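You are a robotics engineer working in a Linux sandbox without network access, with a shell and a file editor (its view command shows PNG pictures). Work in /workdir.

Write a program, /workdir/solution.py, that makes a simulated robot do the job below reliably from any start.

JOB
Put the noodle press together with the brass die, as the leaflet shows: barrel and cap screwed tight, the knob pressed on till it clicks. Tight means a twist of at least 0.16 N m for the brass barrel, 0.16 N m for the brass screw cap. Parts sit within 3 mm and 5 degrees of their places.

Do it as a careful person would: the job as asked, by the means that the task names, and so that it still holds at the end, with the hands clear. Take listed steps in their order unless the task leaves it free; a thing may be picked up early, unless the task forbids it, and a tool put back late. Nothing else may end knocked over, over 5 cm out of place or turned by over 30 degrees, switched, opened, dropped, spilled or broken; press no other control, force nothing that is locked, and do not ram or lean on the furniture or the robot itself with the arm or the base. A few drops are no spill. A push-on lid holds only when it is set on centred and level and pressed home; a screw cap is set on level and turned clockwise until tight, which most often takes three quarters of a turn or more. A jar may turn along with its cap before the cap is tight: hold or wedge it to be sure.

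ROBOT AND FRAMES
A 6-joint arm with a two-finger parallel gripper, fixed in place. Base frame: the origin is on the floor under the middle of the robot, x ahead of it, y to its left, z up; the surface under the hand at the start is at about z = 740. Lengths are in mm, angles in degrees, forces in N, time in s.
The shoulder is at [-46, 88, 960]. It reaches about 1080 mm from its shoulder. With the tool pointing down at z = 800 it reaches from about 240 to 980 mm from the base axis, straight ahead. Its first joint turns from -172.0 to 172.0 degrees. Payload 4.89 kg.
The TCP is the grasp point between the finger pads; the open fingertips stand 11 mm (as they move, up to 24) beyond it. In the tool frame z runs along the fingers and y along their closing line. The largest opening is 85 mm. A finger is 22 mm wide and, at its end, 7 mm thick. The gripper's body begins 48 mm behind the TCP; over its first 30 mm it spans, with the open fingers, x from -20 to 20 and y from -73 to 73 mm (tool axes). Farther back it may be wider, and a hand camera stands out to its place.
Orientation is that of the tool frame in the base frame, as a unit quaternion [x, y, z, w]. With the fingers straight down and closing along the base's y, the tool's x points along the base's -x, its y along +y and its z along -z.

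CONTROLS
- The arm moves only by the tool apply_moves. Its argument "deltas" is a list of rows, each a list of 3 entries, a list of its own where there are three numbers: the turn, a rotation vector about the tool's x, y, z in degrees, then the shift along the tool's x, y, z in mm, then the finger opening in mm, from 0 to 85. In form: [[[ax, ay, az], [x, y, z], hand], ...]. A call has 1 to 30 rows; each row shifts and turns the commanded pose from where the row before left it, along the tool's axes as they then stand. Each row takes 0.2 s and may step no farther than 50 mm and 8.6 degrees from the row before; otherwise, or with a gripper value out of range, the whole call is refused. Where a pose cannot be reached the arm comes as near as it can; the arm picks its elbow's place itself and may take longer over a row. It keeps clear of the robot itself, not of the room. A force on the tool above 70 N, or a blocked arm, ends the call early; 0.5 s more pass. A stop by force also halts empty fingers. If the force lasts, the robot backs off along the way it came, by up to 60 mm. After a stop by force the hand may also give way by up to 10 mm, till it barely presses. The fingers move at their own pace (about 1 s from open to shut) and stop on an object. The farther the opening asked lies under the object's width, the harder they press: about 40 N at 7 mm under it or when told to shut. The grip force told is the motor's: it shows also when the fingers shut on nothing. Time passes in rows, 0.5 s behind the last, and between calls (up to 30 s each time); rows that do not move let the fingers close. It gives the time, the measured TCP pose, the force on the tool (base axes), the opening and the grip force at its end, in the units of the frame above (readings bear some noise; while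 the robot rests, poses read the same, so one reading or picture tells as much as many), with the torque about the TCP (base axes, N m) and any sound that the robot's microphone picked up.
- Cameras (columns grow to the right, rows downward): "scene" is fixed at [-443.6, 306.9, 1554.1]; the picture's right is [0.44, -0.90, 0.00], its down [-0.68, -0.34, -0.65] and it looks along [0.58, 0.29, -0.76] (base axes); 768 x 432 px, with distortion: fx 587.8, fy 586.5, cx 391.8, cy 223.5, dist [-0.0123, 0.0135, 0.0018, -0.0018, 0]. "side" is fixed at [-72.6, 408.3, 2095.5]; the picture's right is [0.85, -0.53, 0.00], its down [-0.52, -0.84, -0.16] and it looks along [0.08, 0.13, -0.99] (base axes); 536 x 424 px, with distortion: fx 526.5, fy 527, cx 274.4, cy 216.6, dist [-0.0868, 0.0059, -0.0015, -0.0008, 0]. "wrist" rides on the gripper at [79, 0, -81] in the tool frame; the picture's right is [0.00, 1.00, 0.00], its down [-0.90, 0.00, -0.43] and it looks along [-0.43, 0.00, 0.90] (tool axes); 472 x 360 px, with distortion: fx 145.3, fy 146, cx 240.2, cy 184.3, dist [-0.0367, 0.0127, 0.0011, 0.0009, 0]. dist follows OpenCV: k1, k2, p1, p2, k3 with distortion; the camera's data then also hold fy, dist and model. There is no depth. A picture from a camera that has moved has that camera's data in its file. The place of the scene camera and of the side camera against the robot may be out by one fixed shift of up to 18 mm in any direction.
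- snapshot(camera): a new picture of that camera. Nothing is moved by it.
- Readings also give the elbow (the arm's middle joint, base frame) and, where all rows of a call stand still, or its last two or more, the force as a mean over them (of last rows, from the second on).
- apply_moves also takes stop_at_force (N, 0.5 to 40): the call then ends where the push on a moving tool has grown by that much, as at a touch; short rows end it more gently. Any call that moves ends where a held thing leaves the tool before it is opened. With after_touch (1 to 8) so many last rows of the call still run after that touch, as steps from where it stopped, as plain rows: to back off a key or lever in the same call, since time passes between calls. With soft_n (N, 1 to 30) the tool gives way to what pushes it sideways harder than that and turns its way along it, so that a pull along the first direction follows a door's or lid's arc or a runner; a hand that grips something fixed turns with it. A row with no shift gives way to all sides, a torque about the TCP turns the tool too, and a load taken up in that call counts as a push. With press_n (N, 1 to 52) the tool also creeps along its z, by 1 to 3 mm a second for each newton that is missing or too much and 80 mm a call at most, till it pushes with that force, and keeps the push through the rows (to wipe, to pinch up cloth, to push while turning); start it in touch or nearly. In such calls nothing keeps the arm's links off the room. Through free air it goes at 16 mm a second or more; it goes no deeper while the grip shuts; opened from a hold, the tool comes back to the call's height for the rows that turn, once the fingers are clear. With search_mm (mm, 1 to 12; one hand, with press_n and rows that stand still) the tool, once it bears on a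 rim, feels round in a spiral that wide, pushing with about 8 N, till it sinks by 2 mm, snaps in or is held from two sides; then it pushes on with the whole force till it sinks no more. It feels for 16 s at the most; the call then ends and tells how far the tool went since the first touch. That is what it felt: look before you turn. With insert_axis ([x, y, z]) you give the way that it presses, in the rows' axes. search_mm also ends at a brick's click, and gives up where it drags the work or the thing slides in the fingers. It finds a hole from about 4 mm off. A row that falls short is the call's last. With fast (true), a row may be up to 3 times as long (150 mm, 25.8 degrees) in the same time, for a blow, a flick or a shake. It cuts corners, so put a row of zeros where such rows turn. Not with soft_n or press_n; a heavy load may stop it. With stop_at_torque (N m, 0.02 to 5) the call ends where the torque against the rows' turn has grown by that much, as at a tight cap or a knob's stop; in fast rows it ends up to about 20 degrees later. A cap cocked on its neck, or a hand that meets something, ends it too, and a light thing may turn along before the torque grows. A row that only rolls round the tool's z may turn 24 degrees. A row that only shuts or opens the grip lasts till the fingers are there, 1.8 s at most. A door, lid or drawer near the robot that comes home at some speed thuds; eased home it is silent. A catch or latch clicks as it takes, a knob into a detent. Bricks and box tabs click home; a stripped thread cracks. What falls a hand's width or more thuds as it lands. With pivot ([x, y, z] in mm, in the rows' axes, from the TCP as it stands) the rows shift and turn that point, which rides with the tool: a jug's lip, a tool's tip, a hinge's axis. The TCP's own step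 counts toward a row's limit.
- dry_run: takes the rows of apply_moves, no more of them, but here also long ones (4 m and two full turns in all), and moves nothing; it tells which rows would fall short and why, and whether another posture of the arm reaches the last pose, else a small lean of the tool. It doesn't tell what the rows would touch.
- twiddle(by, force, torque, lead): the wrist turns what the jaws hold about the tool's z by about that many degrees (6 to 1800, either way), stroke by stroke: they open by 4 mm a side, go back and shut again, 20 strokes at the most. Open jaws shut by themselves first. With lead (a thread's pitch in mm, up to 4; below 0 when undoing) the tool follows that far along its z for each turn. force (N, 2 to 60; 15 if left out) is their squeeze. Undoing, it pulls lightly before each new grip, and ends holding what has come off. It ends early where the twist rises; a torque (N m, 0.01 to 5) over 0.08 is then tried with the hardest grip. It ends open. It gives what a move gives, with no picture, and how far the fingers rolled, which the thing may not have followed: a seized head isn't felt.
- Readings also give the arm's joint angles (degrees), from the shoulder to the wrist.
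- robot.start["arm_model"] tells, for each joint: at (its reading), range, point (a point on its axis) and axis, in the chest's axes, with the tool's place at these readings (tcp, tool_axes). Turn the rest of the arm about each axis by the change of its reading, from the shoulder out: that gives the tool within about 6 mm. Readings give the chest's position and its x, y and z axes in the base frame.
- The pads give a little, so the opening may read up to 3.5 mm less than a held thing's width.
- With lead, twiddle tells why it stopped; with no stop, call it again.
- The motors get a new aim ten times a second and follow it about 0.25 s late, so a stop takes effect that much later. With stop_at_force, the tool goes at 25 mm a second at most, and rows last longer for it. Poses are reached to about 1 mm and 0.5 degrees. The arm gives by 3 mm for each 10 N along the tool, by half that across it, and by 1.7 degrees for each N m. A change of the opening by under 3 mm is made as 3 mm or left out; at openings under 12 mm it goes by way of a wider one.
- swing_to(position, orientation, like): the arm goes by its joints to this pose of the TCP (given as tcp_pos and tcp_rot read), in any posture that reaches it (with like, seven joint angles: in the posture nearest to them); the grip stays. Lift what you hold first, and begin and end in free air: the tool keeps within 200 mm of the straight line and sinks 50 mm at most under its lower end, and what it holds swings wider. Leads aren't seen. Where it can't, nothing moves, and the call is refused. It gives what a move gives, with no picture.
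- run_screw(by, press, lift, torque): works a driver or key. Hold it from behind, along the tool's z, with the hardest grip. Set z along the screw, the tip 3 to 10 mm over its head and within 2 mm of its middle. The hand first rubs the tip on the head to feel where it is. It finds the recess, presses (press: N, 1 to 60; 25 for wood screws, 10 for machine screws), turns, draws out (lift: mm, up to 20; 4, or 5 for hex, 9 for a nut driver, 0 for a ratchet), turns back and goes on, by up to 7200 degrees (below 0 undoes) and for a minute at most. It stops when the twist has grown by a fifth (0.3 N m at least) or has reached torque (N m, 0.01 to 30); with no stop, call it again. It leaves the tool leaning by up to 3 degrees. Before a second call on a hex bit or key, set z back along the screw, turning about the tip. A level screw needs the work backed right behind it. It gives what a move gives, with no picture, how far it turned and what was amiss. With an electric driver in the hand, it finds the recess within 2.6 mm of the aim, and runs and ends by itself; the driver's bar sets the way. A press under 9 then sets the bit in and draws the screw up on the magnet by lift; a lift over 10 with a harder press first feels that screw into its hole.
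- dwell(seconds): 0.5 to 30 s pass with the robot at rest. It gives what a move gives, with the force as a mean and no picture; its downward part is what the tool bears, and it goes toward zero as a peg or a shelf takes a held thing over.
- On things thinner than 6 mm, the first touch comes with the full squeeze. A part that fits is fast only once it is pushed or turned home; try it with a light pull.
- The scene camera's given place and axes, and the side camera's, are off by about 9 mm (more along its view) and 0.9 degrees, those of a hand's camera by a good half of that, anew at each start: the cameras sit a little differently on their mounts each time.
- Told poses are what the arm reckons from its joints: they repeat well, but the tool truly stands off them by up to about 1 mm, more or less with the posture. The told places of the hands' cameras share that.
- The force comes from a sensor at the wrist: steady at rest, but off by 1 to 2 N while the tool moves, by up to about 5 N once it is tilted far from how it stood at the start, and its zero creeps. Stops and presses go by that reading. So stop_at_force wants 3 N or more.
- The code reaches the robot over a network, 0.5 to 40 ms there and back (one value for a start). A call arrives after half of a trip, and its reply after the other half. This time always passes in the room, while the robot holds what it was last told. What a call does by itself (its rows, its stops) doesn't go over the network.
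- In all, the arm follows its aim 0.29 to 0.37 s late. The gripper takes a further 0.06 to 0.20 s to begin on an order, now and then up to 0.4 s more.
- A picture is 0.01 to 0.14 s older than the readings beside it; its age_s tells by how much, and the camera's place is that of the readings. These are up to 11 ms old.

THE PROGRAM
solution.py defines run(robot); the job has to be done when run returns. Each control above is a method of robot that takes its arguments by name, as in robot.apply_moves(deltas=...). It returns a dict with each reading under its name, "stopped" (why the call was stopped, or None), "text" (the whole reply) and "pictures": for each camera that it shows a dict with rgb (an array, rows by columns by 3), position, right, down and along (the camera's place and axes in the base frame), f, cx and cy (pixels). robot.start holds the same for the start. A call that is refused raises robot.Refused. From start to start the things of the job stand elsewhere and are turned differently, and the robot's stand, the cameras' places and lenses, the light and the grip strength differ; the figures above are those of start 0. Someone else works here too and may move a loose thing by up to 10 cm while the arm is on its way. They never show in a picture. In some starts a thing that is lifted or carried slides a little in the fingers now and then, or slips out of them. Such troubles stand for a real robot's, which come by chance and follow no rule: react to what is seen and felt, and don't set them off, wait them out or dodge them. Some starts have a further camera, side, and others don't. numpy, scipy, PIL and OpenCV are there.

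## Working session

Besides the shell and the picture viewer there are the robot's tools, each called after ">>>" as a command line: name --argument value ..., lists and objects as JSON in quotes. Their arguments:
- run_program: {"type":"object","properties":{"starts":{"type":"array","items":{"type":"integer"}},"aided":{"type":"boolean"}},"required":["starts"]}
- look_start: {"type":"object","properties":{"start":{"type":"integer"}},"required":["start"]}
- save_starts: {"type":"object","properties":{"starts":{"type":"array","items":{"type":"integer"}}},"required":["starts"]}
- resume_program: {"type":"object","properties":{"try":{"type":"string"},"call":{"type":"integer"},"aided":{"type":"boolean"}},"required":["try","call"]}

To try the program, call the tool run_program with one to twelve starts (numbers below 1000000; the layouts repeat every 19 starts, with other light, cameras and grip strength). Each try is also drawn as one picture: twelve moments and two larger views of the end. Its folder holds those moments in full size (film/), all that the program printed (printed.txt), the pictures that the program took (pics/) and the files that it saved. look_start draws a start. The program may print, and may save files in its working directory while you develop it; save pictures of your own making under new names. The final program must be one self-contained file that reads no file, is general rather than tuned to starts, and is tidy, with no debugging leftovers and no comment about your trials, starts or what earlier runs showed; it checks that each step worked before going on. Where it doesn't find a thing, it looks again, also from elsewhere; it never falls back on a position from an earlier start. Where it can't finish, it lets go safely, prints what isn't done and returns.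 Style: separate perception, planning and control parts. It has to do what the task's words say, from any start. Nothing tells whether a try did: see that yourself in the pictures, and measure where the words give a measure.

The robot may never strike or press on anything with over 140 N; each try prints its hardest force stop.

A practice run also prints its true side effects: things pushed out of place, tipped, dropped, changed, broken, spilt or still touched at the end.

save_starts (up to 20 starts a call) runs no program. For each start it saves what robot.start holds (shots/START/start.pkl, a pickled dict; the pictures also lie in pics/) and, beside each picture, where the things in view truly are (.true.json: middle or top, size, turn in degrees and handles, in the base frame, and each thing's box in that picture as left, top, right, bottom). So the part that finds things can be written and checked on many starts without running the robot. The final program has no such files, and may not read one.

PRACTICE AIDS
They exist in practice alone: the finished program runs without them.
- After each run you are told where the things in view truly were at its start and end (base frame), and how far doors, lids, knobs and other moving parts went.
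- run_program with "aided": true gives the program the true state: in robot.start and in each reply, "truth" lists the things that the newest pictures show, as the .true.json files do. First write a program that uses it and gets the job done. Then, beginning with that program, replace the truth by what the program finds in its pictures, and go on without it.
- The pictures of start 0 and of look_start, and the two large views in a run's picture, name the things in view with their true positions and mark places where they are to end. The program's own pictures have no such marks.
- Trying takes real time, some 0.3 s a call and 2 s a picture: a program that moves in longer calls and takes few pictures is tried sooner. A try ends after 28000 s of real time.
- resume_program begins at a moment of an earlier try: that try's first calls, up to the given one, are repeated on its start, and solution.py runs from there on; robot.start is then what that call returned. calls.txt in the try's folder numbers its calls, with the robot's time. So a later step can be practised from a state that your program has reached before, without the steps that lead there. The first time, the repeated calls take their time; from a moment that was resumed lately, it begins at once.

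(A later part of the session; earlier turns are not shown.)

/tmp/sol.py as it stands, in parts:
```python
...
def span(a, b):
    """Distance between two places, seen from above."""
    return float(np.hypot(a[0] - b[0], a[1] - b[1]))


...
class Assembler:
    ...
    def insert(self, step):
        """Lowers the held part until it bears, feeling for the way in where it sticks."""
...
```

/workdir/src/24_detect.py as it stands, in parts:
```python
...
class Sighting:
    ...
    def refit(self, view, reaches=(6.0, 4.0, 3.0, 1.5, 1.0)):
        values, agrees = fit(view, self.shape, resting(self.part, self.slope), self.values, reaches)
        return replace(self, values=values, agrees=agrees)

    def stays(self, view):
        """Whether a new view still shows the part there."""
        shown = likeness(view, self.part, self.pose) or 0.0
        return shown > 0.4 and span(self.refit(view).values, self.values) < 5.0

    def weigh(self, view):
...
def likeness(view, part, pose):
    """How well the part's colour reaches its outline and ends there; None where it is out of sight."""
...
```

```bash
cd /workdir; cat src/80_job.py src/50_arm.py src/26_scene.py
```

```text
class Assembler:
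    """Puts the parts onto the stand, one step of the leaflet after the other."""

    def __init__(self, handler):
        self.handler, self.lookout, self.arm, self.scene = handler, handler.lookout, handler.arm, handler.scene

    def bring(self, step):
        """Carries the held part to just over its place."""
        arm, lookout = self.arm, self.lookout
        for _ in range(3):
            view = lookout.sight_stand(max(arm.hold.tool_at((BENCH + step.clear + 14.0) * UP, arm.rot)[2], LOW))
            self.handler.check_hold(view)
            stand, rot = self.scene.stand, pointing_down(arm.yaw, arm.hold.pitch)
            lean = rod_lean(view, stand.point(step.clear)) if step.over_rod else np.zeros(3)
            arm.move(arm.hold.tool_at(stand.point(step.clear + 12.0) + 1.4 * lean, rot), rot, step=20.0)
            self.handler.safe_height = arm.pos[2]
            view = lookout.look(chart=False)
            self.handler.check_hold(view)
            again = lookout.measure_stand(view)
            if again and span(again.foot, stand.foot) < 3.0:
                return
        raise Trouble("the stand is not where it was measured")

    def insert(self, step):
        """Lowers the held part until it bears, feeling for the way in where it sticks."""
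        arm = self.arm
        target = arm.hold.tool_at(self.scene.stand.point(step.touch - 4.0), arm.aim[1])
        for searched in range(3):
            arm.feel(target, step.push, step=1.8)
            if arm.load.foot[2] < BENCH + step.touch + 2.2:
                return
            if searched < 2:
                arm.press(max(step.push, 8.0), search=4.0)
                target = at(arm.aim[0], target[2])
        raise Trouble(f"the {step.part.name} does not go in")

    def screw(self, step):
        """Turns the part clockwise until the twist says that it is tight. One that binds at once is turned back."""
        turned = 0.0
        for _ in range(4):
            rolled, tight = self.arm.twiddle(720.0, TWIST, step.lead)
            turned += rolled
            if tight and turned > 180.0:
                return
            if tight:
                self.arm.twiddle(-turned - 180.0, 2.0 * TWIST, -step.lead)
                break
        raise Trouble(f"the {step.part.name} does not run on its thread")

    def fasten(self, step):
        """Screws the inserted part tight if it has a thread, and lets go of it."""
        if step.lead:
            self.screw(step)
        self.handler.release(self.handler.safe_height + 30.0)

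    def press_home(self, step, start):
        """Feels for the part's top with the shut fingers, from this height down, and presses on it.

        Returns the height of the top over the bench, or None if the part is not there."""
        arm, reach = self.arm, finger_reach(0.0)
        rot = pointing_down(arm.yaw)
        top = self.scene.stand.point(step.top + reach) + step.aside * rot[:, 0]
        self.handler.safe_height = BENCH + max(start, step.clear) + reach + 12.0
        arm.rise_to(self.handler.safe_height)
        arm.set_jaw(0.0)
        arm.move(at(top, arm.aim[0][2]), rot)
        touched = arm.feel(top + 5.0 * UP, 5.0, step=4.0) or arm.feel(top - 9.0 * UP, 5.0, step=1.2)
        if touched and step.press > 5.0 and -3.0 < arm.pos[2] - top[2] < 6.0:
            arm.sounds.clear()
            for _ in range(3):
                arm.press(step.press)
                arm.move(arm.aim[0] + 4.0 * UP)
                if arm.sounds or not step.clicks:
                    break
            touched = arm.feel(top - 9.0 * UP, 5.0, step=1.2)
        height = arm.pos[2] - reach - BENCH
        arm.rise_to(self.handler.safe_height + 10.0)
        return height if touched and height > step.top - 3.0 else None

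    def grip_again(self, step, hold, top):
        """Takes a part that sits on the press with its top at this height, as it was held before."""
        arm, part = self.arm, step.part
        rot = pointing_down(arm.yaw, hold.pitch)
        pos = hold.tool_at(self.scene.stand.point(top - part.height), rot)
        arm.jaw = jaw_for(hold.width)
        arm.move(at(pos, arm.aim[0][2]), rot)
        self.handler.safe_height = max(arm.pos[2], hold.tool_at(self.scene.stand.point(step.clear + 14.0), rot)[2])
        if arm.feel(pos, 7.0) or not arm.grip(hold.width):
            raise DeadEnd(f"the {part.name} sits askew on the press")
        arm.hold = hold

    def seat(self, step, hold, start):
        """Presses the part home and measures how it sits. Returns whether it is home; if not, it is gripped again."""
        stand, top = self.scene.stand, self.press_home(step, start)
        if top is None:
            self.lookout.sight_stand(self.arm.pos[2])
            if span(stand.foot, self.scene.stand.foot) > 3.0:
                top = self.press_home(step, start)
        if top is None:
            self.scene.restore(step.part)
            raise Trouble(f"the {step.part.name} is not on the press")
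        if top < step.top + (0.8 if step.clicks and not self.arm.sounds else 2.2):
            return True
        self.grip_again(step, hold, top)
        return False

    def install(self, step):
        """Fetches a part, fits it and checks it. One that is lost over the press may have fallen onto its place."""
        arm = self.arm
        self.handler.fetch(step.part)
        hold = arm.hold
        try:
            self.bring(step)
            self.insert(step)
        except Trouble:
            if arm.has(hold.width) or span(arm.pos, self.scene.stand.foot) > 40.0:
                raise
            arm.hold = None
            if self.seat(step, hold, step.clear + step.part.height):
                return
            self.insert(step)
        self.fasten(step)
        if not self.seat(step, hold, step.top):
            raise Trouble(f"the {step.part.name} is not home")

    def assemble(self):
        for step in STEPS:
            for _ in range(10):
                try:
                    self.handler.clear_hand()
                    self.install(step)
                    self.scene.mounted.append(step)
                    break
                except Trouble as trouble:
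                    if self.arm.bumps > 1:
                        raise DeadEnd("something is in the arm's way") from trouble
                    print(f"Trying again: {trouble}.")
            else:
                raise DeadEnd(f"the {step.part.name} could not be fitted")

    def leave(self):
        """Ends with an empty hand, well clear of the bench."""
        try:
            if self.arm.bumps < 2:
                self.handler.clear_hand()
        except (Trouble, DeadEnd) as trouble:
            print(f"While clearing the hand: {trouble}.")
        try:
            if self.arm.hold:
                self.handler.let_go_below()
            self.arm.rise_to(TOP + 30.0)
        except Trouble as trouble:
            print(f"While drawing back: {trouble}.")


def run(robot):
    lookout = Lookout(Arm(robot), robot.start["pictures"])
    try:
        lookout.get_bearings()
        assembler = Assembler(Handler(lookout))
        try:
            assembler.assemble()
        finally:
            assembler.leave()
    except Exception as error:
        done = lookout.scene.mounted if lookout.scene else []
        print(f"Stopped: {error}. Not fitted: {', '.join(step.part.name for step in STEPS if step not in done)}.")
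    else:
        print("The noodle press is put together.")
# ----------------------------------------------------------------------------
# Control
# ----------------------------------------------------------------------------

LOW, HIGH, TOP = BENCH + 150.0, BENCH + 245.0, BENCH + 305.0


class Arm:
    """Moves in base coordinates, keeping track of the commanded pose and of what the fingers hold."""

    def __init__(self, robot):
        self.robot = robot
        self.kin = Kinematics(robot.start)
        self.hold = None
        self.sounds, self.bumps = [], 0
        self._read(robot.start)
        self.jaw = min(85.0, self.opening)
        self.aim = (self.pos, self.rot)

    def _read(self, reply):
        self.pos = np.array(reply["tcp_pos"], float)
        self.rot = Rotation.from_quat(reply["tcp_rot"]).as_matrix()
        self.opening = reply["opening"]
        self.sounds += re.findall(r"heard: (.*)", reply["text"])

    def _call(self, control, **arguments):
        try:
            reply = getattr(self.robot, control)(**arguments)
        except self.robot.Refused as refusal:
            raise Trouble(f"the robot refused a call ({refusal})") from refusal
        self._read(reply)
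        return reply

    def _row(self, turned=(0, 0, 0), shift=(0, 0, 0)):
        return [[float(v) for v in turned], [float(v) for v in shift], float(self.jaw)]

    def _rows(self, pos, rot, step, eased):
        pose, length, turned = self.kin.between(self.aim, (pos, rot))
        count = max(1, int(np.ceil(max(length / step, turned / 8.4))))
        weights = np.r_[0.3, 0.6, np.ones(count - 1), 0.6, 0.3] if eased and count > 1 else np.ones(count)
        rows, (last_pos, last_rot) = [], self.aim
        for fraction in np.cumsum(weights) / weights.sum():
            next_pos, next_rot = pose(fraction)
            rows.append(self._row(turn_between(last_rot, next_rot), last_rot.T @ (next_pos - last_pos)))
            last_pos, last_rot = next_pos, next_rot
        return rows

    def _send(self, rows, **options):
        """Runs the rows. Returns why they were stopped, or None."""
        for first in range(0, len(rows), 30):
            stopped = self._call("apply_moves", deltas=rows[first:first + 30], **options)["stopped"]
            if stopped and "left the tool" in stopped and self.hold:
                self.aim = (self.pos, self.rot)
                raise Trouble(f"the {self.hold.part.name} slipped out of the fingers")
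            if stopped and "passed its limit" in stopped:
                self.bumps += 1
            if stopped:
                return stopped
        return None

    def move(self, pos, rot=None, step=45.0):
        """A move through free air; it ends at rest."""
        rot = self.aim[1] if rot is None else rot
        stopped = self._send(self._rows(pos, rot, step, eased=True) + [self._row()])
        miss, twist = self.pos - pos, turn_between(rot, self.rot)
        if stopped or np.linalg.norm(miss) > 6.0:
            self.aim = (self.pos, self.rot)
            if stopped or np.linalg.norm(miss) > 15.0:
                raise Trouble(f"a move fell short ({stopped})")
            return
        trust = 0.8 if np.linalg.norm(miss) > 0.8 else 0.4
        self.aim = (pos + trust * miss, rot @ turn(twist * (0.8 if np.linalg.norm(twist) > 0.45 else 0.3)))

    def rise_to(self, z, step=45.0):
        """Goes straight up to this height, as far as it is within reach."""
        if z > self.pos[2] + 1.0:
            self.move(self.kin.within_reach(at(self.aim[0], z), self.aim[1]), step=step)

    def feel(self, pos, force, step=3.0):
        """A slow straight move that ends at a touch. Returns whether it touched."""
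        origin, rot = self.aim
        stopped = self._send(self._rows(pos, rot, step, eased=False), stop_at_force=force)
        way = unit(pos - origin)
        self.aim = (origin + way * ((self.pos - origin) @ way) if stopped else pos, rot)
        return bool(stopped)

    def press(self, force, search=None):
        """Pushes along the tool with this force; with `search`, it first feels round for the way in."""
        options = {"search_mm": search} if search else {}
        self._send([self._row()] * 10, press_n=force, **options)
        self.aim = (self.pos, self.aim[1])

    def twiddle(self, by, torque, lead):
        """Turns the held part stroke by stroke. Returns how far it went and whether the twist ended it."""
        reply = self._call("twiddle", by=by, force=30, torque=torque, lead=lead)
        self.aim, self.jaw = (self.pos, self.rot), min(85.0, self.opening)
        return abs(reply.get("fingers rolled", 0.0)), "twist" in (reply["stopped"] or "")

    def set_jaw(self, opening):
        self.jaw = float(np.clip(opening, 0.0, 85.0))
        self._send([self._row()])

    def grip(self, width):
        """Shuts the fingers firmly. Returns whether they have something of this width."""
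        self.set_jaw(width - 12.0)
        return self.has(width)

    def has(self, width):
        return abs(self.opening - width) < 3.5

    def picture(self, camera):
        return self.robot.snapshot(camera=camera)["pictures"][camera]

    @property
    def yaw(self):
        return bearing(self.rot[:, 0])

    @property
    def load(self):
        """The held part's pose in the base frame."""
        return self.hold.pose.from_frame(self.pos, self.rot)


class Scene:
    """What the hand camera has shown: where the loose parts are, and where the bench is bare."""

    CELL, CELLS = 4.0, 340

    def __init__(self, stand):
        self.stand = stand
        self.loose = [STAND] + [step.part for step in STEPS]
        self.mounted = []
        self.sightings, self.doubted, self.recent = [], [], []
        self.corner = stand.foot[:2] - self.CELL * self.CELLS / 2.0
        x, y = self.corner[:, None, None] + self.CELL * np.indices((self.CELLS, self.CELLS))
        self.grid = np.dstack([x, y, np.full(x.shape, BENCH)])
        self.bare, self.steepness = np.zeros(x.shape, bool), np.full(x.shape, 0.3)

    def track(self, view):
        """Weighs the sightings so far against a new view, and adds what it suggests."""
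        self.recent = self.recent[-5:] + [view]
        for sighting in self.sightings:
            sighting.weigh(view)
        for part in self.loose:
            for sighting in proposals(view, part):
                for earlier in self.recent:
                    sighting.weigh(earlier)
                self.sightings.append(sighting)
        kept = []
        for sighting in sorted(self.sightings, key=lambda s: -s.belief):
            if sighting.belief > 0.15 and not any(sighting.repeats(other) for other in kept):
                kept.append(sighting)
        self.sightings = kept
        stand = self.best().get(STAND)
        if stand and stand.belief > 0.4 and span(stand.values, self.stand.foot) > 6.0:
            self.stand = stand.pose

    def best(self):
        """The likeliest sighting of each loose part, no two in one place."""
        chosen = {}
        for sighting in sorted(self.sightings, key=lambda s: -s.belief * 0.5 ** sum(map(s.repeats, self.doubted))):
            if sighting.part not in chosen and all(
                    span(sighting.values, other.values) > 0.7 * (sighting.part.radius + other.part.radius)
                    for other in chosen.values()):
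                chosen[sighting.part] = sighting
        return chosen

    def measure(self, view, guess):
        """The part's exact pose in a view from straight above a guess, and how well the view bears it out (0 to 2)."""
        near = [s.refit(view) for s in self.sightings if s.part is guess.part and span(s.values, guess.values) < 30.0]
        rated = [(s, s.agrees + min(likeness(view, s.part, s.pose) or 0.0, 0.2 + s.agrees)) for s in near]
        return max(rated, key=lambda item: item[1] + item[0].belief, default=(None, 0.0))

    def solids(self):
        """The parts whose places are known, as (part, pose)."""
        known = [(part, s.pose) for part, s in self.best().items() if part is not STAND and s.belief > 0.25]
        known += [(step.part, Pose(self.stand.point(step.top - step.part.height), UP)) for step in self.mounted]
        return known + [(STAND, self.stand)]

    def chart(self, view):
        """Notes where the view shows wood or known parts, unless a steeper view has shown the place.

        Bench that was bare stays so when a shadow falls on it."""
        bare = view.classes["wood"] > 0.5
        for part, pose in self.solids():
            bare |= cover(view, part, pose)
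        pixels, sight = view.project(self.grid), view.position - self.grid
        steepness = sight[..., 2] / np.linalg.norm(sight, axis=2)
        shown = (sample(view.clear, pixels) > 0.9) & (steepness > np.maximum(self.steepness - 0.05, 0.3))
        shaded = self.bare & (sample(view.classes["shade"], pixels) > 0.5)
        self.bare[shown] = (shaded | (sample(bare.astype(np.float32), pixels) > 0.5))[shown]
        self.steepness[shown] = steepness[shown]

    def remove(self, sighting):
        """The part has been picked up from there."""
        self.loose.remove(sighting.part)
        self.sightings = [s for s in self.sightings
                          if s.part is not sighting.part and span(s.values, sighting.values) > sighting.part.radius]

    def restore(self, part, sighting=None):
        """The part is loose again; the sighting tells where, if that is known."""
        if part not in self.loose:
            self.loose.append(part)
        self.recent = []
        if sighting:
            self.sightings.insert(0, sighting)
```

```bash
cd /workdir; cat dev/hook.py dev/lg.sh dev/ed.py; cat runs/020_start73/log.txt | cut -c1-200 | head -80
```

```text
# ---- debugging hook
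import pickle, time, traceback
_LOG=open('log.txt','w'); _D=[]; _T={}; _L=[None]; _ctx=[]; _R=[None]
def log(*a):
    print(f'{_R[0].t:6.1f}',*[np.round(x,1).tolist() if isinstance(x,np.ndarray) else round(float(x),2) if isinstance(x,float) else x for x in a],file=_LOG,flush=True)
_N={'stand':'press stand','brass die':'brass noodle die','barrel':'brass barrel','plunger':'plunger','cap':'brass screw cap','knob':'red knob'}
def _true(part):
    t=_T.get(_N[part.name]); return (t['centre'],t['tilt'],t['yaw']) if t else None
class _Robot:
    def __init__(s,r): s.r=r; s.start=r.start; s.n=0; s.t=0.; s.reply=r.start; s.Refused=r.Refused; _R[0]=s
    def __getattr__(s,k):
        def f(**kw):
            rep=getattr(s.r,k)(**kw); s.n+=1; s.t=rep.get('t',s.t); s.reply=rep if k!="snapshot" else getattr(s,"reply")
            for t in rep.get('truth') or []: _T[t['name']]=t
            if k=='snapshot':
                l=_L[0]; a=l.arm; pic=dict(rep['pictures'][kw['camera']]); pic['rgb']=np.array(pic['rgb'])
                _D.append(dict(name='/'.join(_ctx),cam=kw['camera'],pic=pic,pos=a.pos,rot=a.rot,opening=a.opening,truth=dict(_T),mount=l.mount,tint=l.tint,call=s.n,
                   hold=a.hold and (a.hold.part.name,a.hold.pose.foot,a.hold.pose.axis),stand=l.scene and l.scene.stand.foot))
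            elif rep['stopped'] or 'heard' in rep['text'] or k=='twiddle' or 'press_n' in kw:
                log('   #',s.n,k,{a:b for a,b in kw.items() if a!='deltas'},np.array(rep['tcp_pos']),'F',np.array(rep['ft_force']),'Tz',rep['torque'][2],'o',rep['opening'],(rep['stopped'] or '')[:60],re.findall(r'heard: .*|fingers rolled: .*|search.*',rep['text']))
            return rep
        return f
def _wrap(cls,name,after=None):
    f=getattr(cls,name)
    def g(s,*a,**k):
        _ctx.append(name)
        try:
            r=f(s,*a,**k)
            if after: log(name,f'#{_R[0].n} p{len(_D)-1}',*after(s,r,*a))
            return r
        except Exception as e:
            if not hasattr(e,'told'):
                log('/'.join(_ctx),f'#{_R[0].n} p{len(_D)-1}','TROUBLE',type(e).__name__,e); e.told=1
                if not isinstance(e,(Trouble,DeadEnd)): traceback.print_exc(file=_LOG); print('CRASH')
            raise
        finally: _ctx.pop()
    setattr(cls,name,g)
_wrap(Lookout,'get_bearings',lambda s,r:(s.mount,s.scene.stand.foot,_true(STAND),{p.name:round(float(g.belief),2) for p,g in s.scene.best().items()}))
_wrap(Lookout,'locate',lambda s,r,p:(p.name,r.slope,r.values,r.agrees,_true(p)))
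_wrap(Lookout,'search',lambda s,r,p,rad:(p.name,rad))
_wrap(Handler,'pick',lambda s,r,*a:(s.arm.opening,s.arm.hold.pose.foot,'pitch',s.arm.hold.pitch,'spin',_R[0].reply['joint angles'][-1]))
_wrap(Handler,'set_down',lambda s,r:(s.arm.pos,s.scene.sightings[0].slope,s.scene.sightings[0].values))
_wrap(Assembler,'bring',lambda s,r,st:(s.scene.stand.foot,_true(STAND),'held',_true(st.part)))
_wrap(Assembler,'insert',lambda s,r,st:(s.arm.load.foot[2]-740,s.arm.pos))
_wrap(Assembler,'screw'); _wrap(Assembler,'grip_again',lambda s,r,*a:(s.arm.opening,)); _wrap(Assembler,'seat'); _wrap(Handler,'clear_hand')
_wrap(Assembler,'press_home',lambda s,r,st,z:(st.part.name,r,st.top))
_wrap(Assembler,'assemble'); _wrap(Assembler,'leave')
_lp=Planner.look_pose
def look_pose(s,point,z,*a):
    pos,rot=_lp(s,point,z,*a); m=s.margin(pos,rot)
    if m<12 or pos[2]>z+1: log('   look_pose',np.array(point),z,pos,'margin',m)
    return pos,rot
Planner.look_pose=look_pose
_gr=Planner.grasp
def grasp(s,*a):
    g=_gr(s,*a)
    if g.margin<=8 or g.roll or (g.lean and a[0].slope==90): log('   grasp margin',g.margin,'lean',g.lean,'roll',g.roll,'END' if g.width!=a[0].part.width else '')
    return g
Planner.grasp=grasp
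_fh=fit_held
def fit_held(view,part,*a):
    r=_fh(view,part,*a)
    if r[1]>1.5 and 'pick' not in _ctx: log('   held',f'p{len(_D)-1}',r[0]-a[-1],r[1],_true(part))
    return r
_init=Lookout.__init__
def _i(s,*a): _init(s,*a); _L[0]=s
Lookout.__init__=_i
_run=run
def run(robot):
    for t in robot.start.get('truth') or []: _T[t['name']]=t
    try: _run(_Robot(robot))
    except Exception: traceback.print_exc(file=_LOG); print('CRASH'); _LOG.flush()
    st={k:v for k,v in robot.start.items()}
    pickle.dump(dict(start=st,D=_D),open('run.pkl','wb')); log('cpu',time.process_time())
#!/bin/bash
# compact log: drops routine force-stop lines
grep -v "stop_at_force': [0-9.]*} .*changed by as much" runs/$1/log.txt | sed -e "s/'force': 30, //" -e 's/the twist at the wrist rose to the torque asked for/TWIST/' -e 's/fingers rolled/rolled/' | cut -c1-${2:-200}
def sub(path, old, new):
    path='/workdir/'+path
    s=open(path).read(); assert s.count(old)==1,(path,old,s.count(old)); open(path,'w').write(s.replace(old,new))
def between(path, first, last, new):
    """replaces from `first` up to (not including) `last`"""
    path='/workdir/'+path
    s=open(path).read(); a=s.index(first); b=s.index(last,a+1) if last else len(s); open(path,'w').write(s[:a]+new+s[b:])
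  29.3 get_bearings #18 p9 [0.6, -6.1, -2.9, -0.1, 0.1, 0.2] [98.4, 664.3, 740.0] ([98.0, 664.0, 781.0], 0, -158.0) {'stand': 0.99, 'cap': 0.99, 'knob': 0.93, 'brass die': 0.9, 'barrel': 0.89, 'plunge
  44.1 locate #21 p10 brass die 90.0 [-129.1, 861.3, 0.0] 1.0 ([-129.0, 861.0, 745.0], 0, -164.0)
  53.7 pick #28 p12 43.7 [0.2, 0.0, 26.2] pitch 0.23 spin -90.0
  58.7    # 31 apply_moves {} [-114.8, 849.4, 889.9] F [0.0, 0.5, 0.4] Tz 0.01 o 49.6  ['heard: thud']
  58.7 SABOTAGE drop brass die [-114.8, 849.4, 889.9]
  73.9 search #39 p14 brass die 180.0
  81.7 locate #42 p15 brass die 90.0 [-109.8, 850.8, 0.0] 1.0 ([-110.0, 851.0, 745.0], 0, -170.0)
  92.2 pick #49 p17 43.7 [0.1, -0.0, 26.4] pitch -0.11 spin 60.1
  96.4    # 51 apply_moves {} [87.5, 755.4, 889.5] F [0.2, -0.4, 0.4] Tz 0.01 o 30.7 stopped in row 8: the held thing left the tool; the commande []
  96.4 assemble/bring #51 p17 TROUBLE Trouble the brass die slipped out of the fingers
  97.2    # 52 apply_moves {} [87.4, 755.4, 889.5] F [-0.1, -0.5, 0.3] Tz 0.01 o 30.7  ['heard: thud']
  98.5    # 53 apply_moves {} [87.4, 755.4, 889.6] F [-0.1, 0.0, 0.2] Tz 0.01 o 50.7  ['heard: thud']
 126.6 search #66 p23 brass die 180.0
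 126.6    look_pose [308.7, 1398.1, 69.4] 910.0 [252.3, 1342.7, 910.0] margin -inf
 126.6    look_pose [307.5, 1395.1, 249.4] 890.0 [251.2, 1339.7, 890.0] margin -inf
 153.5 search #76 p28 brass die 330.0
 191.6 search #90 p34 brass die 480.0
 220.3 search #102 p40 brass die 120.0
 250.1 search #114 p46 brass die 260.0
 280.3 search #126 p51 brass die 400.0
 280.3 assemble/locate #126 p51 TROUBLE DeadEnd the brass die was not found
 284.5 cpu 75.48
```

```bash
cd /workdir; python3 - <<'E'
import sys; sys.path.insert(0,'dev'); from ed import *
sub('src/24_detect.py','''        """Whether a new view still shows the part there."""
        shown = likeness(view, self.part, self.pose) or 0.0
        return shown > 0.4 and span(self.refit(view).values, self.values) < 5.0
''','''        """Whether a new view still shows the part there, and not clearly better a little way off."""
        again = self.refit(view)
        here, there = (likeness(view, self.part, s.pose) or 0.0 for s in (self, again))
        return here > 0.33 and (span(again.values, self.values) < 5.0 or there < here + 0.12)
''')
E
dev/build.sh; cp -r src dev/src_021; cat src/00_head.py src/05_parts.py
```

```text
1754 solution.py
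"""Puts the noodle press together as its leaflet shows: brass die, barrel, plunger, screw cap, knob.

Perception fits solids of revolution to the pictures of the hand camera, which it first calibrates on the
stand. Planning picks grasps and routes that the arm can reach and that keep clear of all that stands on the
bench. Control carries the steps out and checks each one by sight and touch before it goes on.
"""

import re
from copy import copy
from dataclasses import dataclass, replace
from itertools import product

import cv2
import numpy as np
from scipy import ndimage
from scipy.optimize import least_squares
from scipy.spatial.transform import Rotation


class Trouble(Exception):
    """A step did not work out, and may be tried again."""


class DeadEnd(Exception):
    """Trying again would not help, or would do harm."""


# ----------------------------------------------------------------------------
# The parts and the leaflet's steps. Lengths in mm, angles in degrees.
# ----------------------------------------------------------------------------

@dataclass(frozen=True)
class Part:
    """A solid of revolution, as convex pieces of (height, radius)."""
    name: str
    colour: str
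    pieces: tuple
    pinch: float = 0.0          # height at which it is gripped
    width: float = 0.0          # its width there
    slopes: tuple = (90.0,)     # how its axis can slope when it rests on the bench
    side_pinch: float = None    # another height at which to grip it when it has toppled
    rod: bool = False           # its last piece is a polished rod, which mirrors the bench
    hollow: tuple = None        # two radii between which its foot shows a dark hollow
    rim: tuple = None           # height and radius of a thin brass ring that faces up

    @property
    def height(self):
        return max(h for piece in self.pieces for h, _ in piece)

    @property
    def radius(self):
        return max(r for piece in self.pieces for _, r in piece)

    @property
    def length(self):
        """The distance between the two faces by which it can be taken end-on."""
        return self.pieces[0][-1][0] if self.rod else self.height

    def showing(self, axis):
        """What shows of it when its axis points this way: a lying rod only along its back, an upright one not."""
        if not self.rod:
            return self
        back = tuple((height, 0.8 * radius) for height, radius in self.pieces[-1])
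        return replace(self, pieces=self.pieces[:-1] + ((back,) if axis[2] < 0.9 else ()))

    def pinch_at(self, slope):
        return self.side_pinch if self.side_pinch and slope != 90.0 else self.pinch

    def next_slope(self, slope):
        """The most upright rest that one turn of the wrist can bring it to."""
        return max(other for other in self.slopes if other - slope < 105.0)


@dataclass(frozen=True)
class Step:
    """How a part goes onto the stand. Heights are over the bench."""
    part: Part
    clear: float        # the top of what is already there
    touch: float        # the part's foot where it first bears
    top: float          # its top when it is home
    push: float         # force that ends the descent
    lead: float = 0.0   # pitch, if it is screwed
    press: float = 5.0  # force on its top at the end
    aside: float = 0.0  # how far from the axis the top can be touched
    clicks: bool = False
    over_rod: bool = False  # it goes over the plunger's rod while that can still lean


STAND = Part("stand", "green", (((0, 68), (8, 68)), ((65, 44), (73, 44), (75, 42))))
DIE = Part("brass die", "brass", (((0, 22), (7.5, 21.6), (9.5, 19.5)),), 5.0, 43.3, (90.0, 0.0))
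BARREL = Part("barrel", "brass", (((0, 29), (7, 29)), ((7, 24.6), (72.5, 24.8), (74.5, 23.3))), 52.0, 50.8,
              (90.0, -3.3, -90.0), rim=(75.0, 23.5))
PLUNGER = Part("plunger", "white", (((0, 21.6), (11.5, 22)), ((11.5, 6), (108, 6))), 92.0, 11.6,
               (90.0, -9.4), side_pinch=60.0, rod=True)
CAP = Part("cap", "brass", (((0, 29.3), (11.5, 29.2), (13, 28.2)),), 7.0, 58.0, (90.0, 0.0, -90.0),
           hollow=(20.0, 28.0))
KNOB = Part("knob", "red", (((0, 12), (15, 12)), ((15, 20), (25, 19.2), (28, 13), (30, 4))), 20.0, 39.6,
            (90.0, 28.0, -5.7, -90.0), hollow=(-9.0, 9.0))
NECK = (83.0, 23.6)
BENCH = 740.0
TWIST = 0.24    # N m; half as much again as counts as tight

STEPS = (
    Step(DIE, clear=83.0, touch=79.0, top=88.0, push=5.0, press=15.0),
    Step(BARREL, clear=88.0, touch=83.0, top=153.0, push=6.0, lead=1.7, aside=24.0),
    Step(PLUNGER, clear=153.0, touch=88.0, top=196.0, push=12.0, press=15.0),
    Step(CAP, clear=196.0, touch=150.0, top=159.0, push=6.0, lead=1.7, aside=24.0, over_rod=True),
    Step(KNOB, clear=196.0, touch=185.0, top=214.0, push=6.0, press=52.0, clicks=True),
)
```

>>> run_program --starts '[100,101,102,103,104,105,106,107,108,109,110,111]'

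```text
start 100: the program ran to its end; ended at 550 s after 193 calls; force stops 0; side effects: none; picture: runs/021_start100/film.png
truly, at the start (base frame, mm): press stand middle [47.0, 783.0, 781.0], turned 7.0 degrees; brass noodle die middle [-132.0, 890.0, 745.0], turned -90.0 degrees; plunger middle [66.0, 595.0, 794.0], turned -150.0 degrees; brass barrel middle [-94.0, 661.0, 768.0], turned 129.0 degrees; brass screw cap middle [268.0, 852.0, 747.0], turned 119.0 degrees; red knob middle [168.0, 686.0, 755.0], turned -116.0 degrees; steel ribbon die middle [-120.0, 745.0, 745.0], turned 0.0 degrees
truly, at the end (base frame, mm): press stand middle [46.0, 784.0, 781.0], turned 3.0 degrees; brass noodle die middle [46.0, 784.0, 823.0], turned 133.0 degrees; plunger middle [46.0, 784.0, 882.0], turned -151.0 degrees; brass barrel middle [46.0, 784.0, 856.0], turned 161.0 degrees; brass screw cap middle [46.0, 784.0, 892.0], turned -156.0 degrees; red knob middle [46.0, 784.0, 939.0], turned -104.0 degrees; noodle press leaflet middle [48.0, 1057.0, 873.0], turned -3.0 degrees; steel ribbon die middle [-120.0, 745.0, 745.0], turned 0.0 degrees
Trying again: the barrel is not where it was seen.
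The noodle press is put together.

start 101: the program ran to its end; ended at 571 s after 210 calls; force stops 0; side effects: none; picture: runs/021_start101/film.png
truly, at the start (base frame, mm): press stand middle [490.0, 516.0, 781.0], turned -41.0 degrees; brass noodle die middle [409.0, 366.0, 745.0], turned 161.0 degrees; plunger middle [345.0, 432.0, 794.0], turned -82.0 degrees; brass barrel middle [418.0, 711.0, 768.0], turned -140.0 degrees; brass screw cap middle [527.0, 285.0, 747.0], turned 24.0 degrees; red knob middle [732.0, 316.0, 755.0], turned 80.0 degrees; steel ribbon die middle [371.0, 612.0, 745.0], turned -45.0 degrees
truly, at the end (base frame, mm): 
Trying again: the brass die is not on the press.
The noodle press is put together.

start 102: the program ran to its end; ended at 620 s after 249 calls; force stops 0; side effects: none; picture: runs/021_start102/film.png
truly, at the start (base frame, mm): press stand middle [82.0, 742.0, 781.0], turned -23.0 degrees; brass noodle die middle [11.0, 531.0, 745.0], turned -21.0 degrees; plunger middle [248.0, 741.0, 794.0], turned -52.0 degrees; brass barrel middle [109.0, 570.0, 768.0], turned -135.0 degrees; brass screw cap middle [295.0, 545.0, 747.0], turned -80.0 degrees; red knob middle [235.0, 653.0, 755.0], turned -26.0 degrees; steel ribbon die middle [-120.0, 695.0, 745.0], turned 0.0 degrees; dough trough middle [-360.0, 865.0, 775.0], turned 2.0 degrees
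truly, at the end (base frame, mm): press stand middle [81.0, 741.0, 781.0], turned -28.0 degrees; brass noodle die middle [81.0, 741.0, 823.0], turned -7.0 degrees; plunger middle [81.0, 741.0, 882.0], turned -31.0 degrees; brass barrel middle [81.0, 741.0, 856.0], turned 78.0 degrees; brass screw cap middle [81.0, 741.0, 892.0], turned -45.0 degrees; red knob middle [81.0, 741.0, 939.0], turned -12.0 degrees; noodle press leaflet middle [210.0, 969.0, 873.0], turned 1.0 degrees; steel ribbon die middle [-120.0, 695.0, 745.0], turned 0.0 degrees
Trying again: the barrel slid in the fingers.
Trying again: the plunger slid in the fingers.
Trying again: the cap slid in the fingers.
Trying again: the cap slipped out of the fingers.
The noodle press is put together.

start 103: the program ran to its end; ended at 531 s after 187 calls; force stops 0; side effects: none; picture: runs/021_start103/film.png
truly, at the start (base frame, mm): press stand middle [46.0, 749.0, 781.0], turned -9.0 degrees; brass noodle die middle [-3.0, 606.0, 745.0], turned 103.0 degrees; plunger middle [301.0, 858.0, 794.0], turned -91.0 degrees; brass barrel middle [-155.0, 788.0, 768.0], turned -36.0 degrees; brass screw cap middle [76.0, 515.0, 747.0], turned 161.0 degrees; red knob middle [116.0, 614.0, 755.0], turned -43.0 degrees
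truly, at the end (base frame, mm): press stand middle [47.0, 749.0, 781.0], turned -13.0 degrees; brass noodle die middle [47.0, 749.0, 823.0], turned 96.0 degrees; plunger middle [47.0, 750.0, 882.0], turned 10.0 degrees; brass barrel middle [47.0, 749.0, 856.0], turned 81.0 degrees; brass screw cap middle [47.0, 749.0, 892.0], turned 173.0 degrees; red knob middle [47.0, 750.0, 939.0], turned -35.0 degrees; noodle press leaflet middle [23.0, 977.0, 873.0], turned 9.0 degrees; steel ribbon die middle [-120.0, 695.0, 745.0], turned 0.0 degrees
The noodle press is put together.

start 104: the program ran to its end; ended at 510 s after 172 calls; force stops 0; side effects: none; picture: runs/021_start104/film.png
truly, at the start (base frame, mm): press stand middle [453.0, 532.0, 781.0], turned 48.0 degrees; brass noodle die middle [408.0, 233.0, 745.0], turned -152.0 degrees; plunger middle [419.0, 361.0, 794.0], turned 165.0 degrees; brass barrel middle [354.0, 705.0, 768.0], turned -30.0 degrees; brass screw cap middle [354.0, 450.0, 747.0], turned -2.0 degrees; red knob middle [514.0, 370.0, 755.0], turned -153.0 degrees; steel ribbon die middle [301.0, 612.0, 745.0], turned -45.0 degrees; noodle press leaflet middle [656.0, 692.0, 873.0], turned -41.0 degrees
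truly, at the end (base frame, mm): press stand middle [452.0, 532.0, 781.0], turned 38.0 degrees; brass noodle die middle [452.0, 532.0, 823.0], turned -136.0 degrees; plunger middle [453.0, 532.0, 882.0], turned 172.0 degrees; brass barrel middle [452.0, 532.0, 856.0], turned -174.0 degrees; brass screw cap middle [452.0, 532.0, 892.0], turned -40.0 degrees; red knob middle [453.0, 532.0, 939.0], turned -138.0 degrees; noodle press leaflet middle [656.0, 692.0, 873.0], turned -41.0 degrees; steel ribbon die middle [301.0, 612.0, 745.0], turned -45.0 degrees
The noodle press is put together.

start 105: the program ran to its end; ended at 646 s after 258 calls; force stops 0; side effects: none; picture: runs/021_start105/film.png
truly, at the start (base frame, mm): press stand middle [81.0, 739.0, 781.0], turned -74.0 degrees; brass noodle die middle [-68.0, 584.0, 745.0], turned 146.0 degrees; plunger middle [44.0, 601.0, 794.0], turned -94.0 degrees; brass barrel middle [-84.0, 786.0, 768.0], turned 57.0 degrees; brass screw cap middle [249.0, 720.0, 747.0], turned 62.0 degrees; red knob middle [168.0, 610.0, 755.0], turned -17.0 degrees; steel ribbon die middle [-170.0, 695.0, 745.0], turned 0.0 degrees
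truly, at the end (base frame, mm): press stand middle [81.0, 739.0, 781.0], turned -81.0 degrees; brass noodle die middle [81.0, 739.0, 823.0], turned 123.0 degrees; plunger middle [81.0, 739.0, 882.0], turned -102.0 degrees; brass barrel middle [81.0, 739.0, 856.0], turned -92.0 degrees; brass screw cap middle [81.0, 739.0, 892.0], turned 70.0 degrees; red knob middle [81.0, 739.0, 939.0], turned -7.0 degrees; noodle press leaflet middle [87.0, 952.0, 873.0], turned 1.0 degrees; steel ribbon die middle [-170.0, 695.0, 745.0], turned 0.0 degrees; long green strip middle [368.0, 690.0, 764.0], turned 90.0 degrees
Trying again: the brass die slipped out of the fingers.
Trying again: the brass die is not where it was seen.
Trying again: the brass die slipped out of the fingers.
Trying again: the brass die slipped out of the fingers.
Trying again: the cap slipped out of the fingers.
The noodle press is put together.

start 106: the program ran to its end; ended at 502 s after 171 calls; force stops 0; side effects: none; picture: runs/021_start106/film.png
truly, at the start (base frame, mm): press stand middle [111.0, 839.0, 781.0], turned -27.0 degrees; brass noodle die middle [-2.0, 695.0, 745.0], turned -88.0 degrees; plunger middle [319.0, 823.0, 794.0], turned -110.0 degrees; brass barrel middle [-44.0, 875.0, 768.0], turned -75.0 degrees; brass screw cap middle [99.0, 601.0, 747.0], turned -47.0 degrees; red knob middle [266.0, 675.0, 755.0], turned -103.0 degrees; steel ribbon die middle [-120.0, 795.0, 745.0], turned 0.0 degrees
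truly, at the end (base frame, mm): press stand middle [111.0, 839.0, 781.0], turned -30.0 degrees; brass noodle die middle [110.0, 839.0, 823.0], turned -127.0 degrees; plunger middle [111.0, 839.0, 882.0], turned -91.0 degrees; brass barrel middle [111.0, 839.0, 856.0], turned 164.0 degrees; brass screw cap middle [111.0, 839.0, 892.0], turned -101.0 degrees; red knob middle [111.0, 839.0, 939.0], turned -148.0 degrees; noodle press leaflet middle [130.0, 1101.0, 873.0], turned 0.0 degrees; steel ribbon die middle [-120.0, 795.0, 745.0], turned 0.0 degrees; long green strip middle [418.0, 790.0, 764.0], turned 90.0 degrees
The noodle press is put together.

start 107: the program ran to its end; ended at 492 s after 171 calls; force stops 0; side effects: none; picture: runs/021_start107/film.png
truly, at the start (base frame, mm): press stand middle [491.0, 449.0, 781.0], turned -45.0 degrees; brass noodle die middle [437.0, 612.0, 745.0], turned -142.0 degrees; plunger middle [602.0, 343.0, 794.0], turned -111.0 degrees; brass barrel middle [400.0, 321.0, 768.0], turned -64.0 degrees; brass screw cap middle [342.0, 476.0, 747.0], turned 38.0 degrees; red knob middle [644.0, 283.0, 755.0], turned -108.0 degrees; steel ribbon die middle [336.0, 576.0, 745.0], turned -45.0 degrees
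truly, at the end (base frame, mm): press stand middle [490.0, 449.0, 781.0], turned -54.0 degrees; brass noodle die middle [490.0, 449.0, 823.0], turned -164.0 degrees; plunger middle [490.0, 450.0, 882.0], turned -106.0 degrees; brass barrel middle [490.0, 449.0, 856.0], turned 161.0 degrees; brass screw cap middle [490.0, 449.0, 892.0], turned 25.0 degrees; red knob middle [490.0, 450.0, 939.0], turned -88.0 degrees; noodle press leaflet middle [667.0, 625.0, 873.0], turned -45.0 degrees; steel ribbon die middle [336.0, 576.0, 745.0], turned -45.0 degrees
The noodle press is put together.

start 108: the program ran to its end; ended at 514 s after 180 calls; force stops 0; side effects: none; picture: runs/021_start108/film.png
truly, at the start (base frame, mm): press stand middle [-2.0, 738.0, 781.0], turned -68.0 degrees; brass noodle die middle [-177.0, 827.0, 745.0], turned 68.0 degrees; plunger middle [174.0, 661.0, 794.0], turned 119.0 degrees; brass barrel middle [-10.0, 560.0, 768.0], turned 149.0 degrees; brass screw cap middle [172.0, 833.0, 747.0], turned -9.0 degrees; red knob middle [-154.0, 568.0, 755.0], turned -28.0 degrees; long green strip middle [318.0, 690.0, 764.0], turned 90.0 degrees; long green strip middle [354.0, 690.0, 764.0], turned 90.0 degrees; long green strip middle [390.0, 690.0, 764.0], turned 90.0 degrees
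truly, at the end (base frame, mm): press stand middle [-3.0, 738.0, 781.0], turned -72.0 degrees; brass noodle die middle [-3.0, 738.0, 823.0], turned -17.0 degrees; plunger middle [-3.0, 738.0, 882.0], turned 129.0 degrees; brass barrel middle [-3.0, 738.0, 856.0], turned -145.0 degrees; brass screw cap middle [-3.0, 738.0, 892.0], turned 33.0 degrees; red knob middle [-3.0, 738.0, 939.0], turned -41.0 degrees; noodle press leaflet middle [-7.0, 1010.0, 873.0], turned -6.0 degrees; steel ribbon die middle [-220.0, 695.0, 745.0], turned 0.0 degrees; long green strip middle [318.0, 690.0, 764.0], turned 90.0 degrees
Trying again: the cap is not where it was seen.
The noodle press is put together.

start 109: the program ran to its end; ended at 557 s after 198 calls; force stops 0; side effects: none; picture: runs/021_start109/film.png
truly, at the start (base frame, mm): press stand middle [437.0, 480.0, 781.0], turned -30.0 degrees; brass noodle die middle [233.0, 554.0, 745.0], turned 116.0 degrees; plunger middle [399.0, 282.0, 794.0], turned -97.0 degrees; brass barrel middle [381.0, 649.0, 768.0], turned -101.0 degrees; brass screw cap middle [549.0, 353.0, 747.0], turned 49.0 degrees; red knob middle [280.0, 417.0, 755.0], turned 11.0 degrees; steel ribbon die middle [301.0, 612.0, 745.0], turned -45.0 degrees
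truly, at the end (base frame, mm): press stand middle [437.0, 480.0, 781.0], turned -32.0 degrees; brass noodle die middle [437.0, 480.0, 823.0], turned 94.0 degrees; plunger middle [437.0, 480.0, 882.0], turned -86.0 degrees; brass barrel middle [437.0, 480.0, 856.0], turned -65.0 degrees; brass screw cap middle [437.0, 480.0, 892.0], turned 67.0 degrees; red knob middle [437.0, 480.0, 939.0], turned 5.0 degrees; noodle press leaflet middle [699.0, 578.0, 873.0], turned -41.0 degrees; steel ribbon die middle [301.0, 612.0, 745.0], turned -45.0 degrees
The noodle press is put together.

start 110: the program ran to its end; ended at 502 s after 170 calls; force stops 0; side effects: none; picture: runs/021_start110/film.png
truly, at the start (base frame, mm): press stand middle [-17.0, 691.0, 781.0], turned 160.0 degrees; brass noodle die middle [-149.0, 714.0, 745.0], turned 170.0 degrees; plunger middle [134.0, 769.0, 794.0], turned 142.0 degrees; brass barrel middle [195.0, 640.0, 768.0], turned -78.0 degrees; brass screw cap middle [241.0, 753.0, 747.0], turned 85.0 degrees; red knob middle [272.0, 600.0, 755.0], turned 177.0 degrees; long green strip middle [404.0, 640.0, 764.0], turned 90.0 degrees; long green strip middle [368.0, 640.0, 764.0], turned 90.0 degrees; long green strip middle [440.0, 640.0, 764.0], turned 90.0 degrees
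truly, at the end (base frame, mm): press stand middle [-18.0, 692.0, 781.0], turned 154.0 degrees; brass noodle die middle [-17.0, 692.0, 823.0], turned 144.0 degrees; plunger middle [-18.0, 693.0, 882.0], turned 146.0 degrees; brass barrel middle [-18.0, 692.0, 856.0], turned 75.0 degrees; brass screw cap middle [-18.0, 692.0, 892.0], turned 105.0 degrees; red knob middle [-18.0, 693.0, 939.0], turned -157.0 degrees; noodle press leaflet middle [82.0, 937.0, 873.0], turned 7.0 degrees; steel ribbon die middle [-170.0, 645.0, 745.0], turned 0.0 degrees
The noodle press is put together.

start 111: the program ran to its end; ended at 541 s after 184 calls; force stops 0; side effects: none; picture: runs/021_start111/film.png
truly, at the start (base frame, mm): press stand middle [98.0, 664.0, 781.0], turned -158.0 degrees; brass noodle die middle [-129.0, 861.0, 745.0], turned -164.0 degrees; plunger middle [275.0, 762.0, 794.0], turned -54.0 degrees; brass barrel middle [58.0, 822.0, 768.0], turned -93.0 degrees; brass screw cap middle [165.0, 800.0, 747.0], turned 88.0 degrees; red knob middle [328.0, 690.0, 755.0], turned 158.0 degrees; steel ribbon die middle [-120.0, 695.0, 745.0], turned 0.0 degrees; dough trough middle [-360.0, 865.0, 775.0], turned 2.0 degrees
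truly, at the end (base frame, mm): press stand middle [100.0, 665.0, 781.0], turned -165.0 degrees; brass noodle die middle [100.0, 665.0, 823.0], turned 81.0 degrees; plunger middle [100.0, 666.0, 882.0], turned -46.0 degrees; brass barrel middle [100.0, 665.0, 856.0], turned 136.0 degrees; brass screw cap middle [100.0, 665.0, 892.0], turned 84.0 degrees; red knob middle [100.0, 666.0, 939.0], turned 174.0 degrees; steel ribbon die middle [-120.0, 695.0, 745.0], turned 0.0 degrees; noodle press leaflet middle [183.0, 991.0, 873.0], turned -8.0 degrees; long green strip middle [418.0, 690.0, 764.0], turned 90.0 degrees
The noodle press is put together.
```

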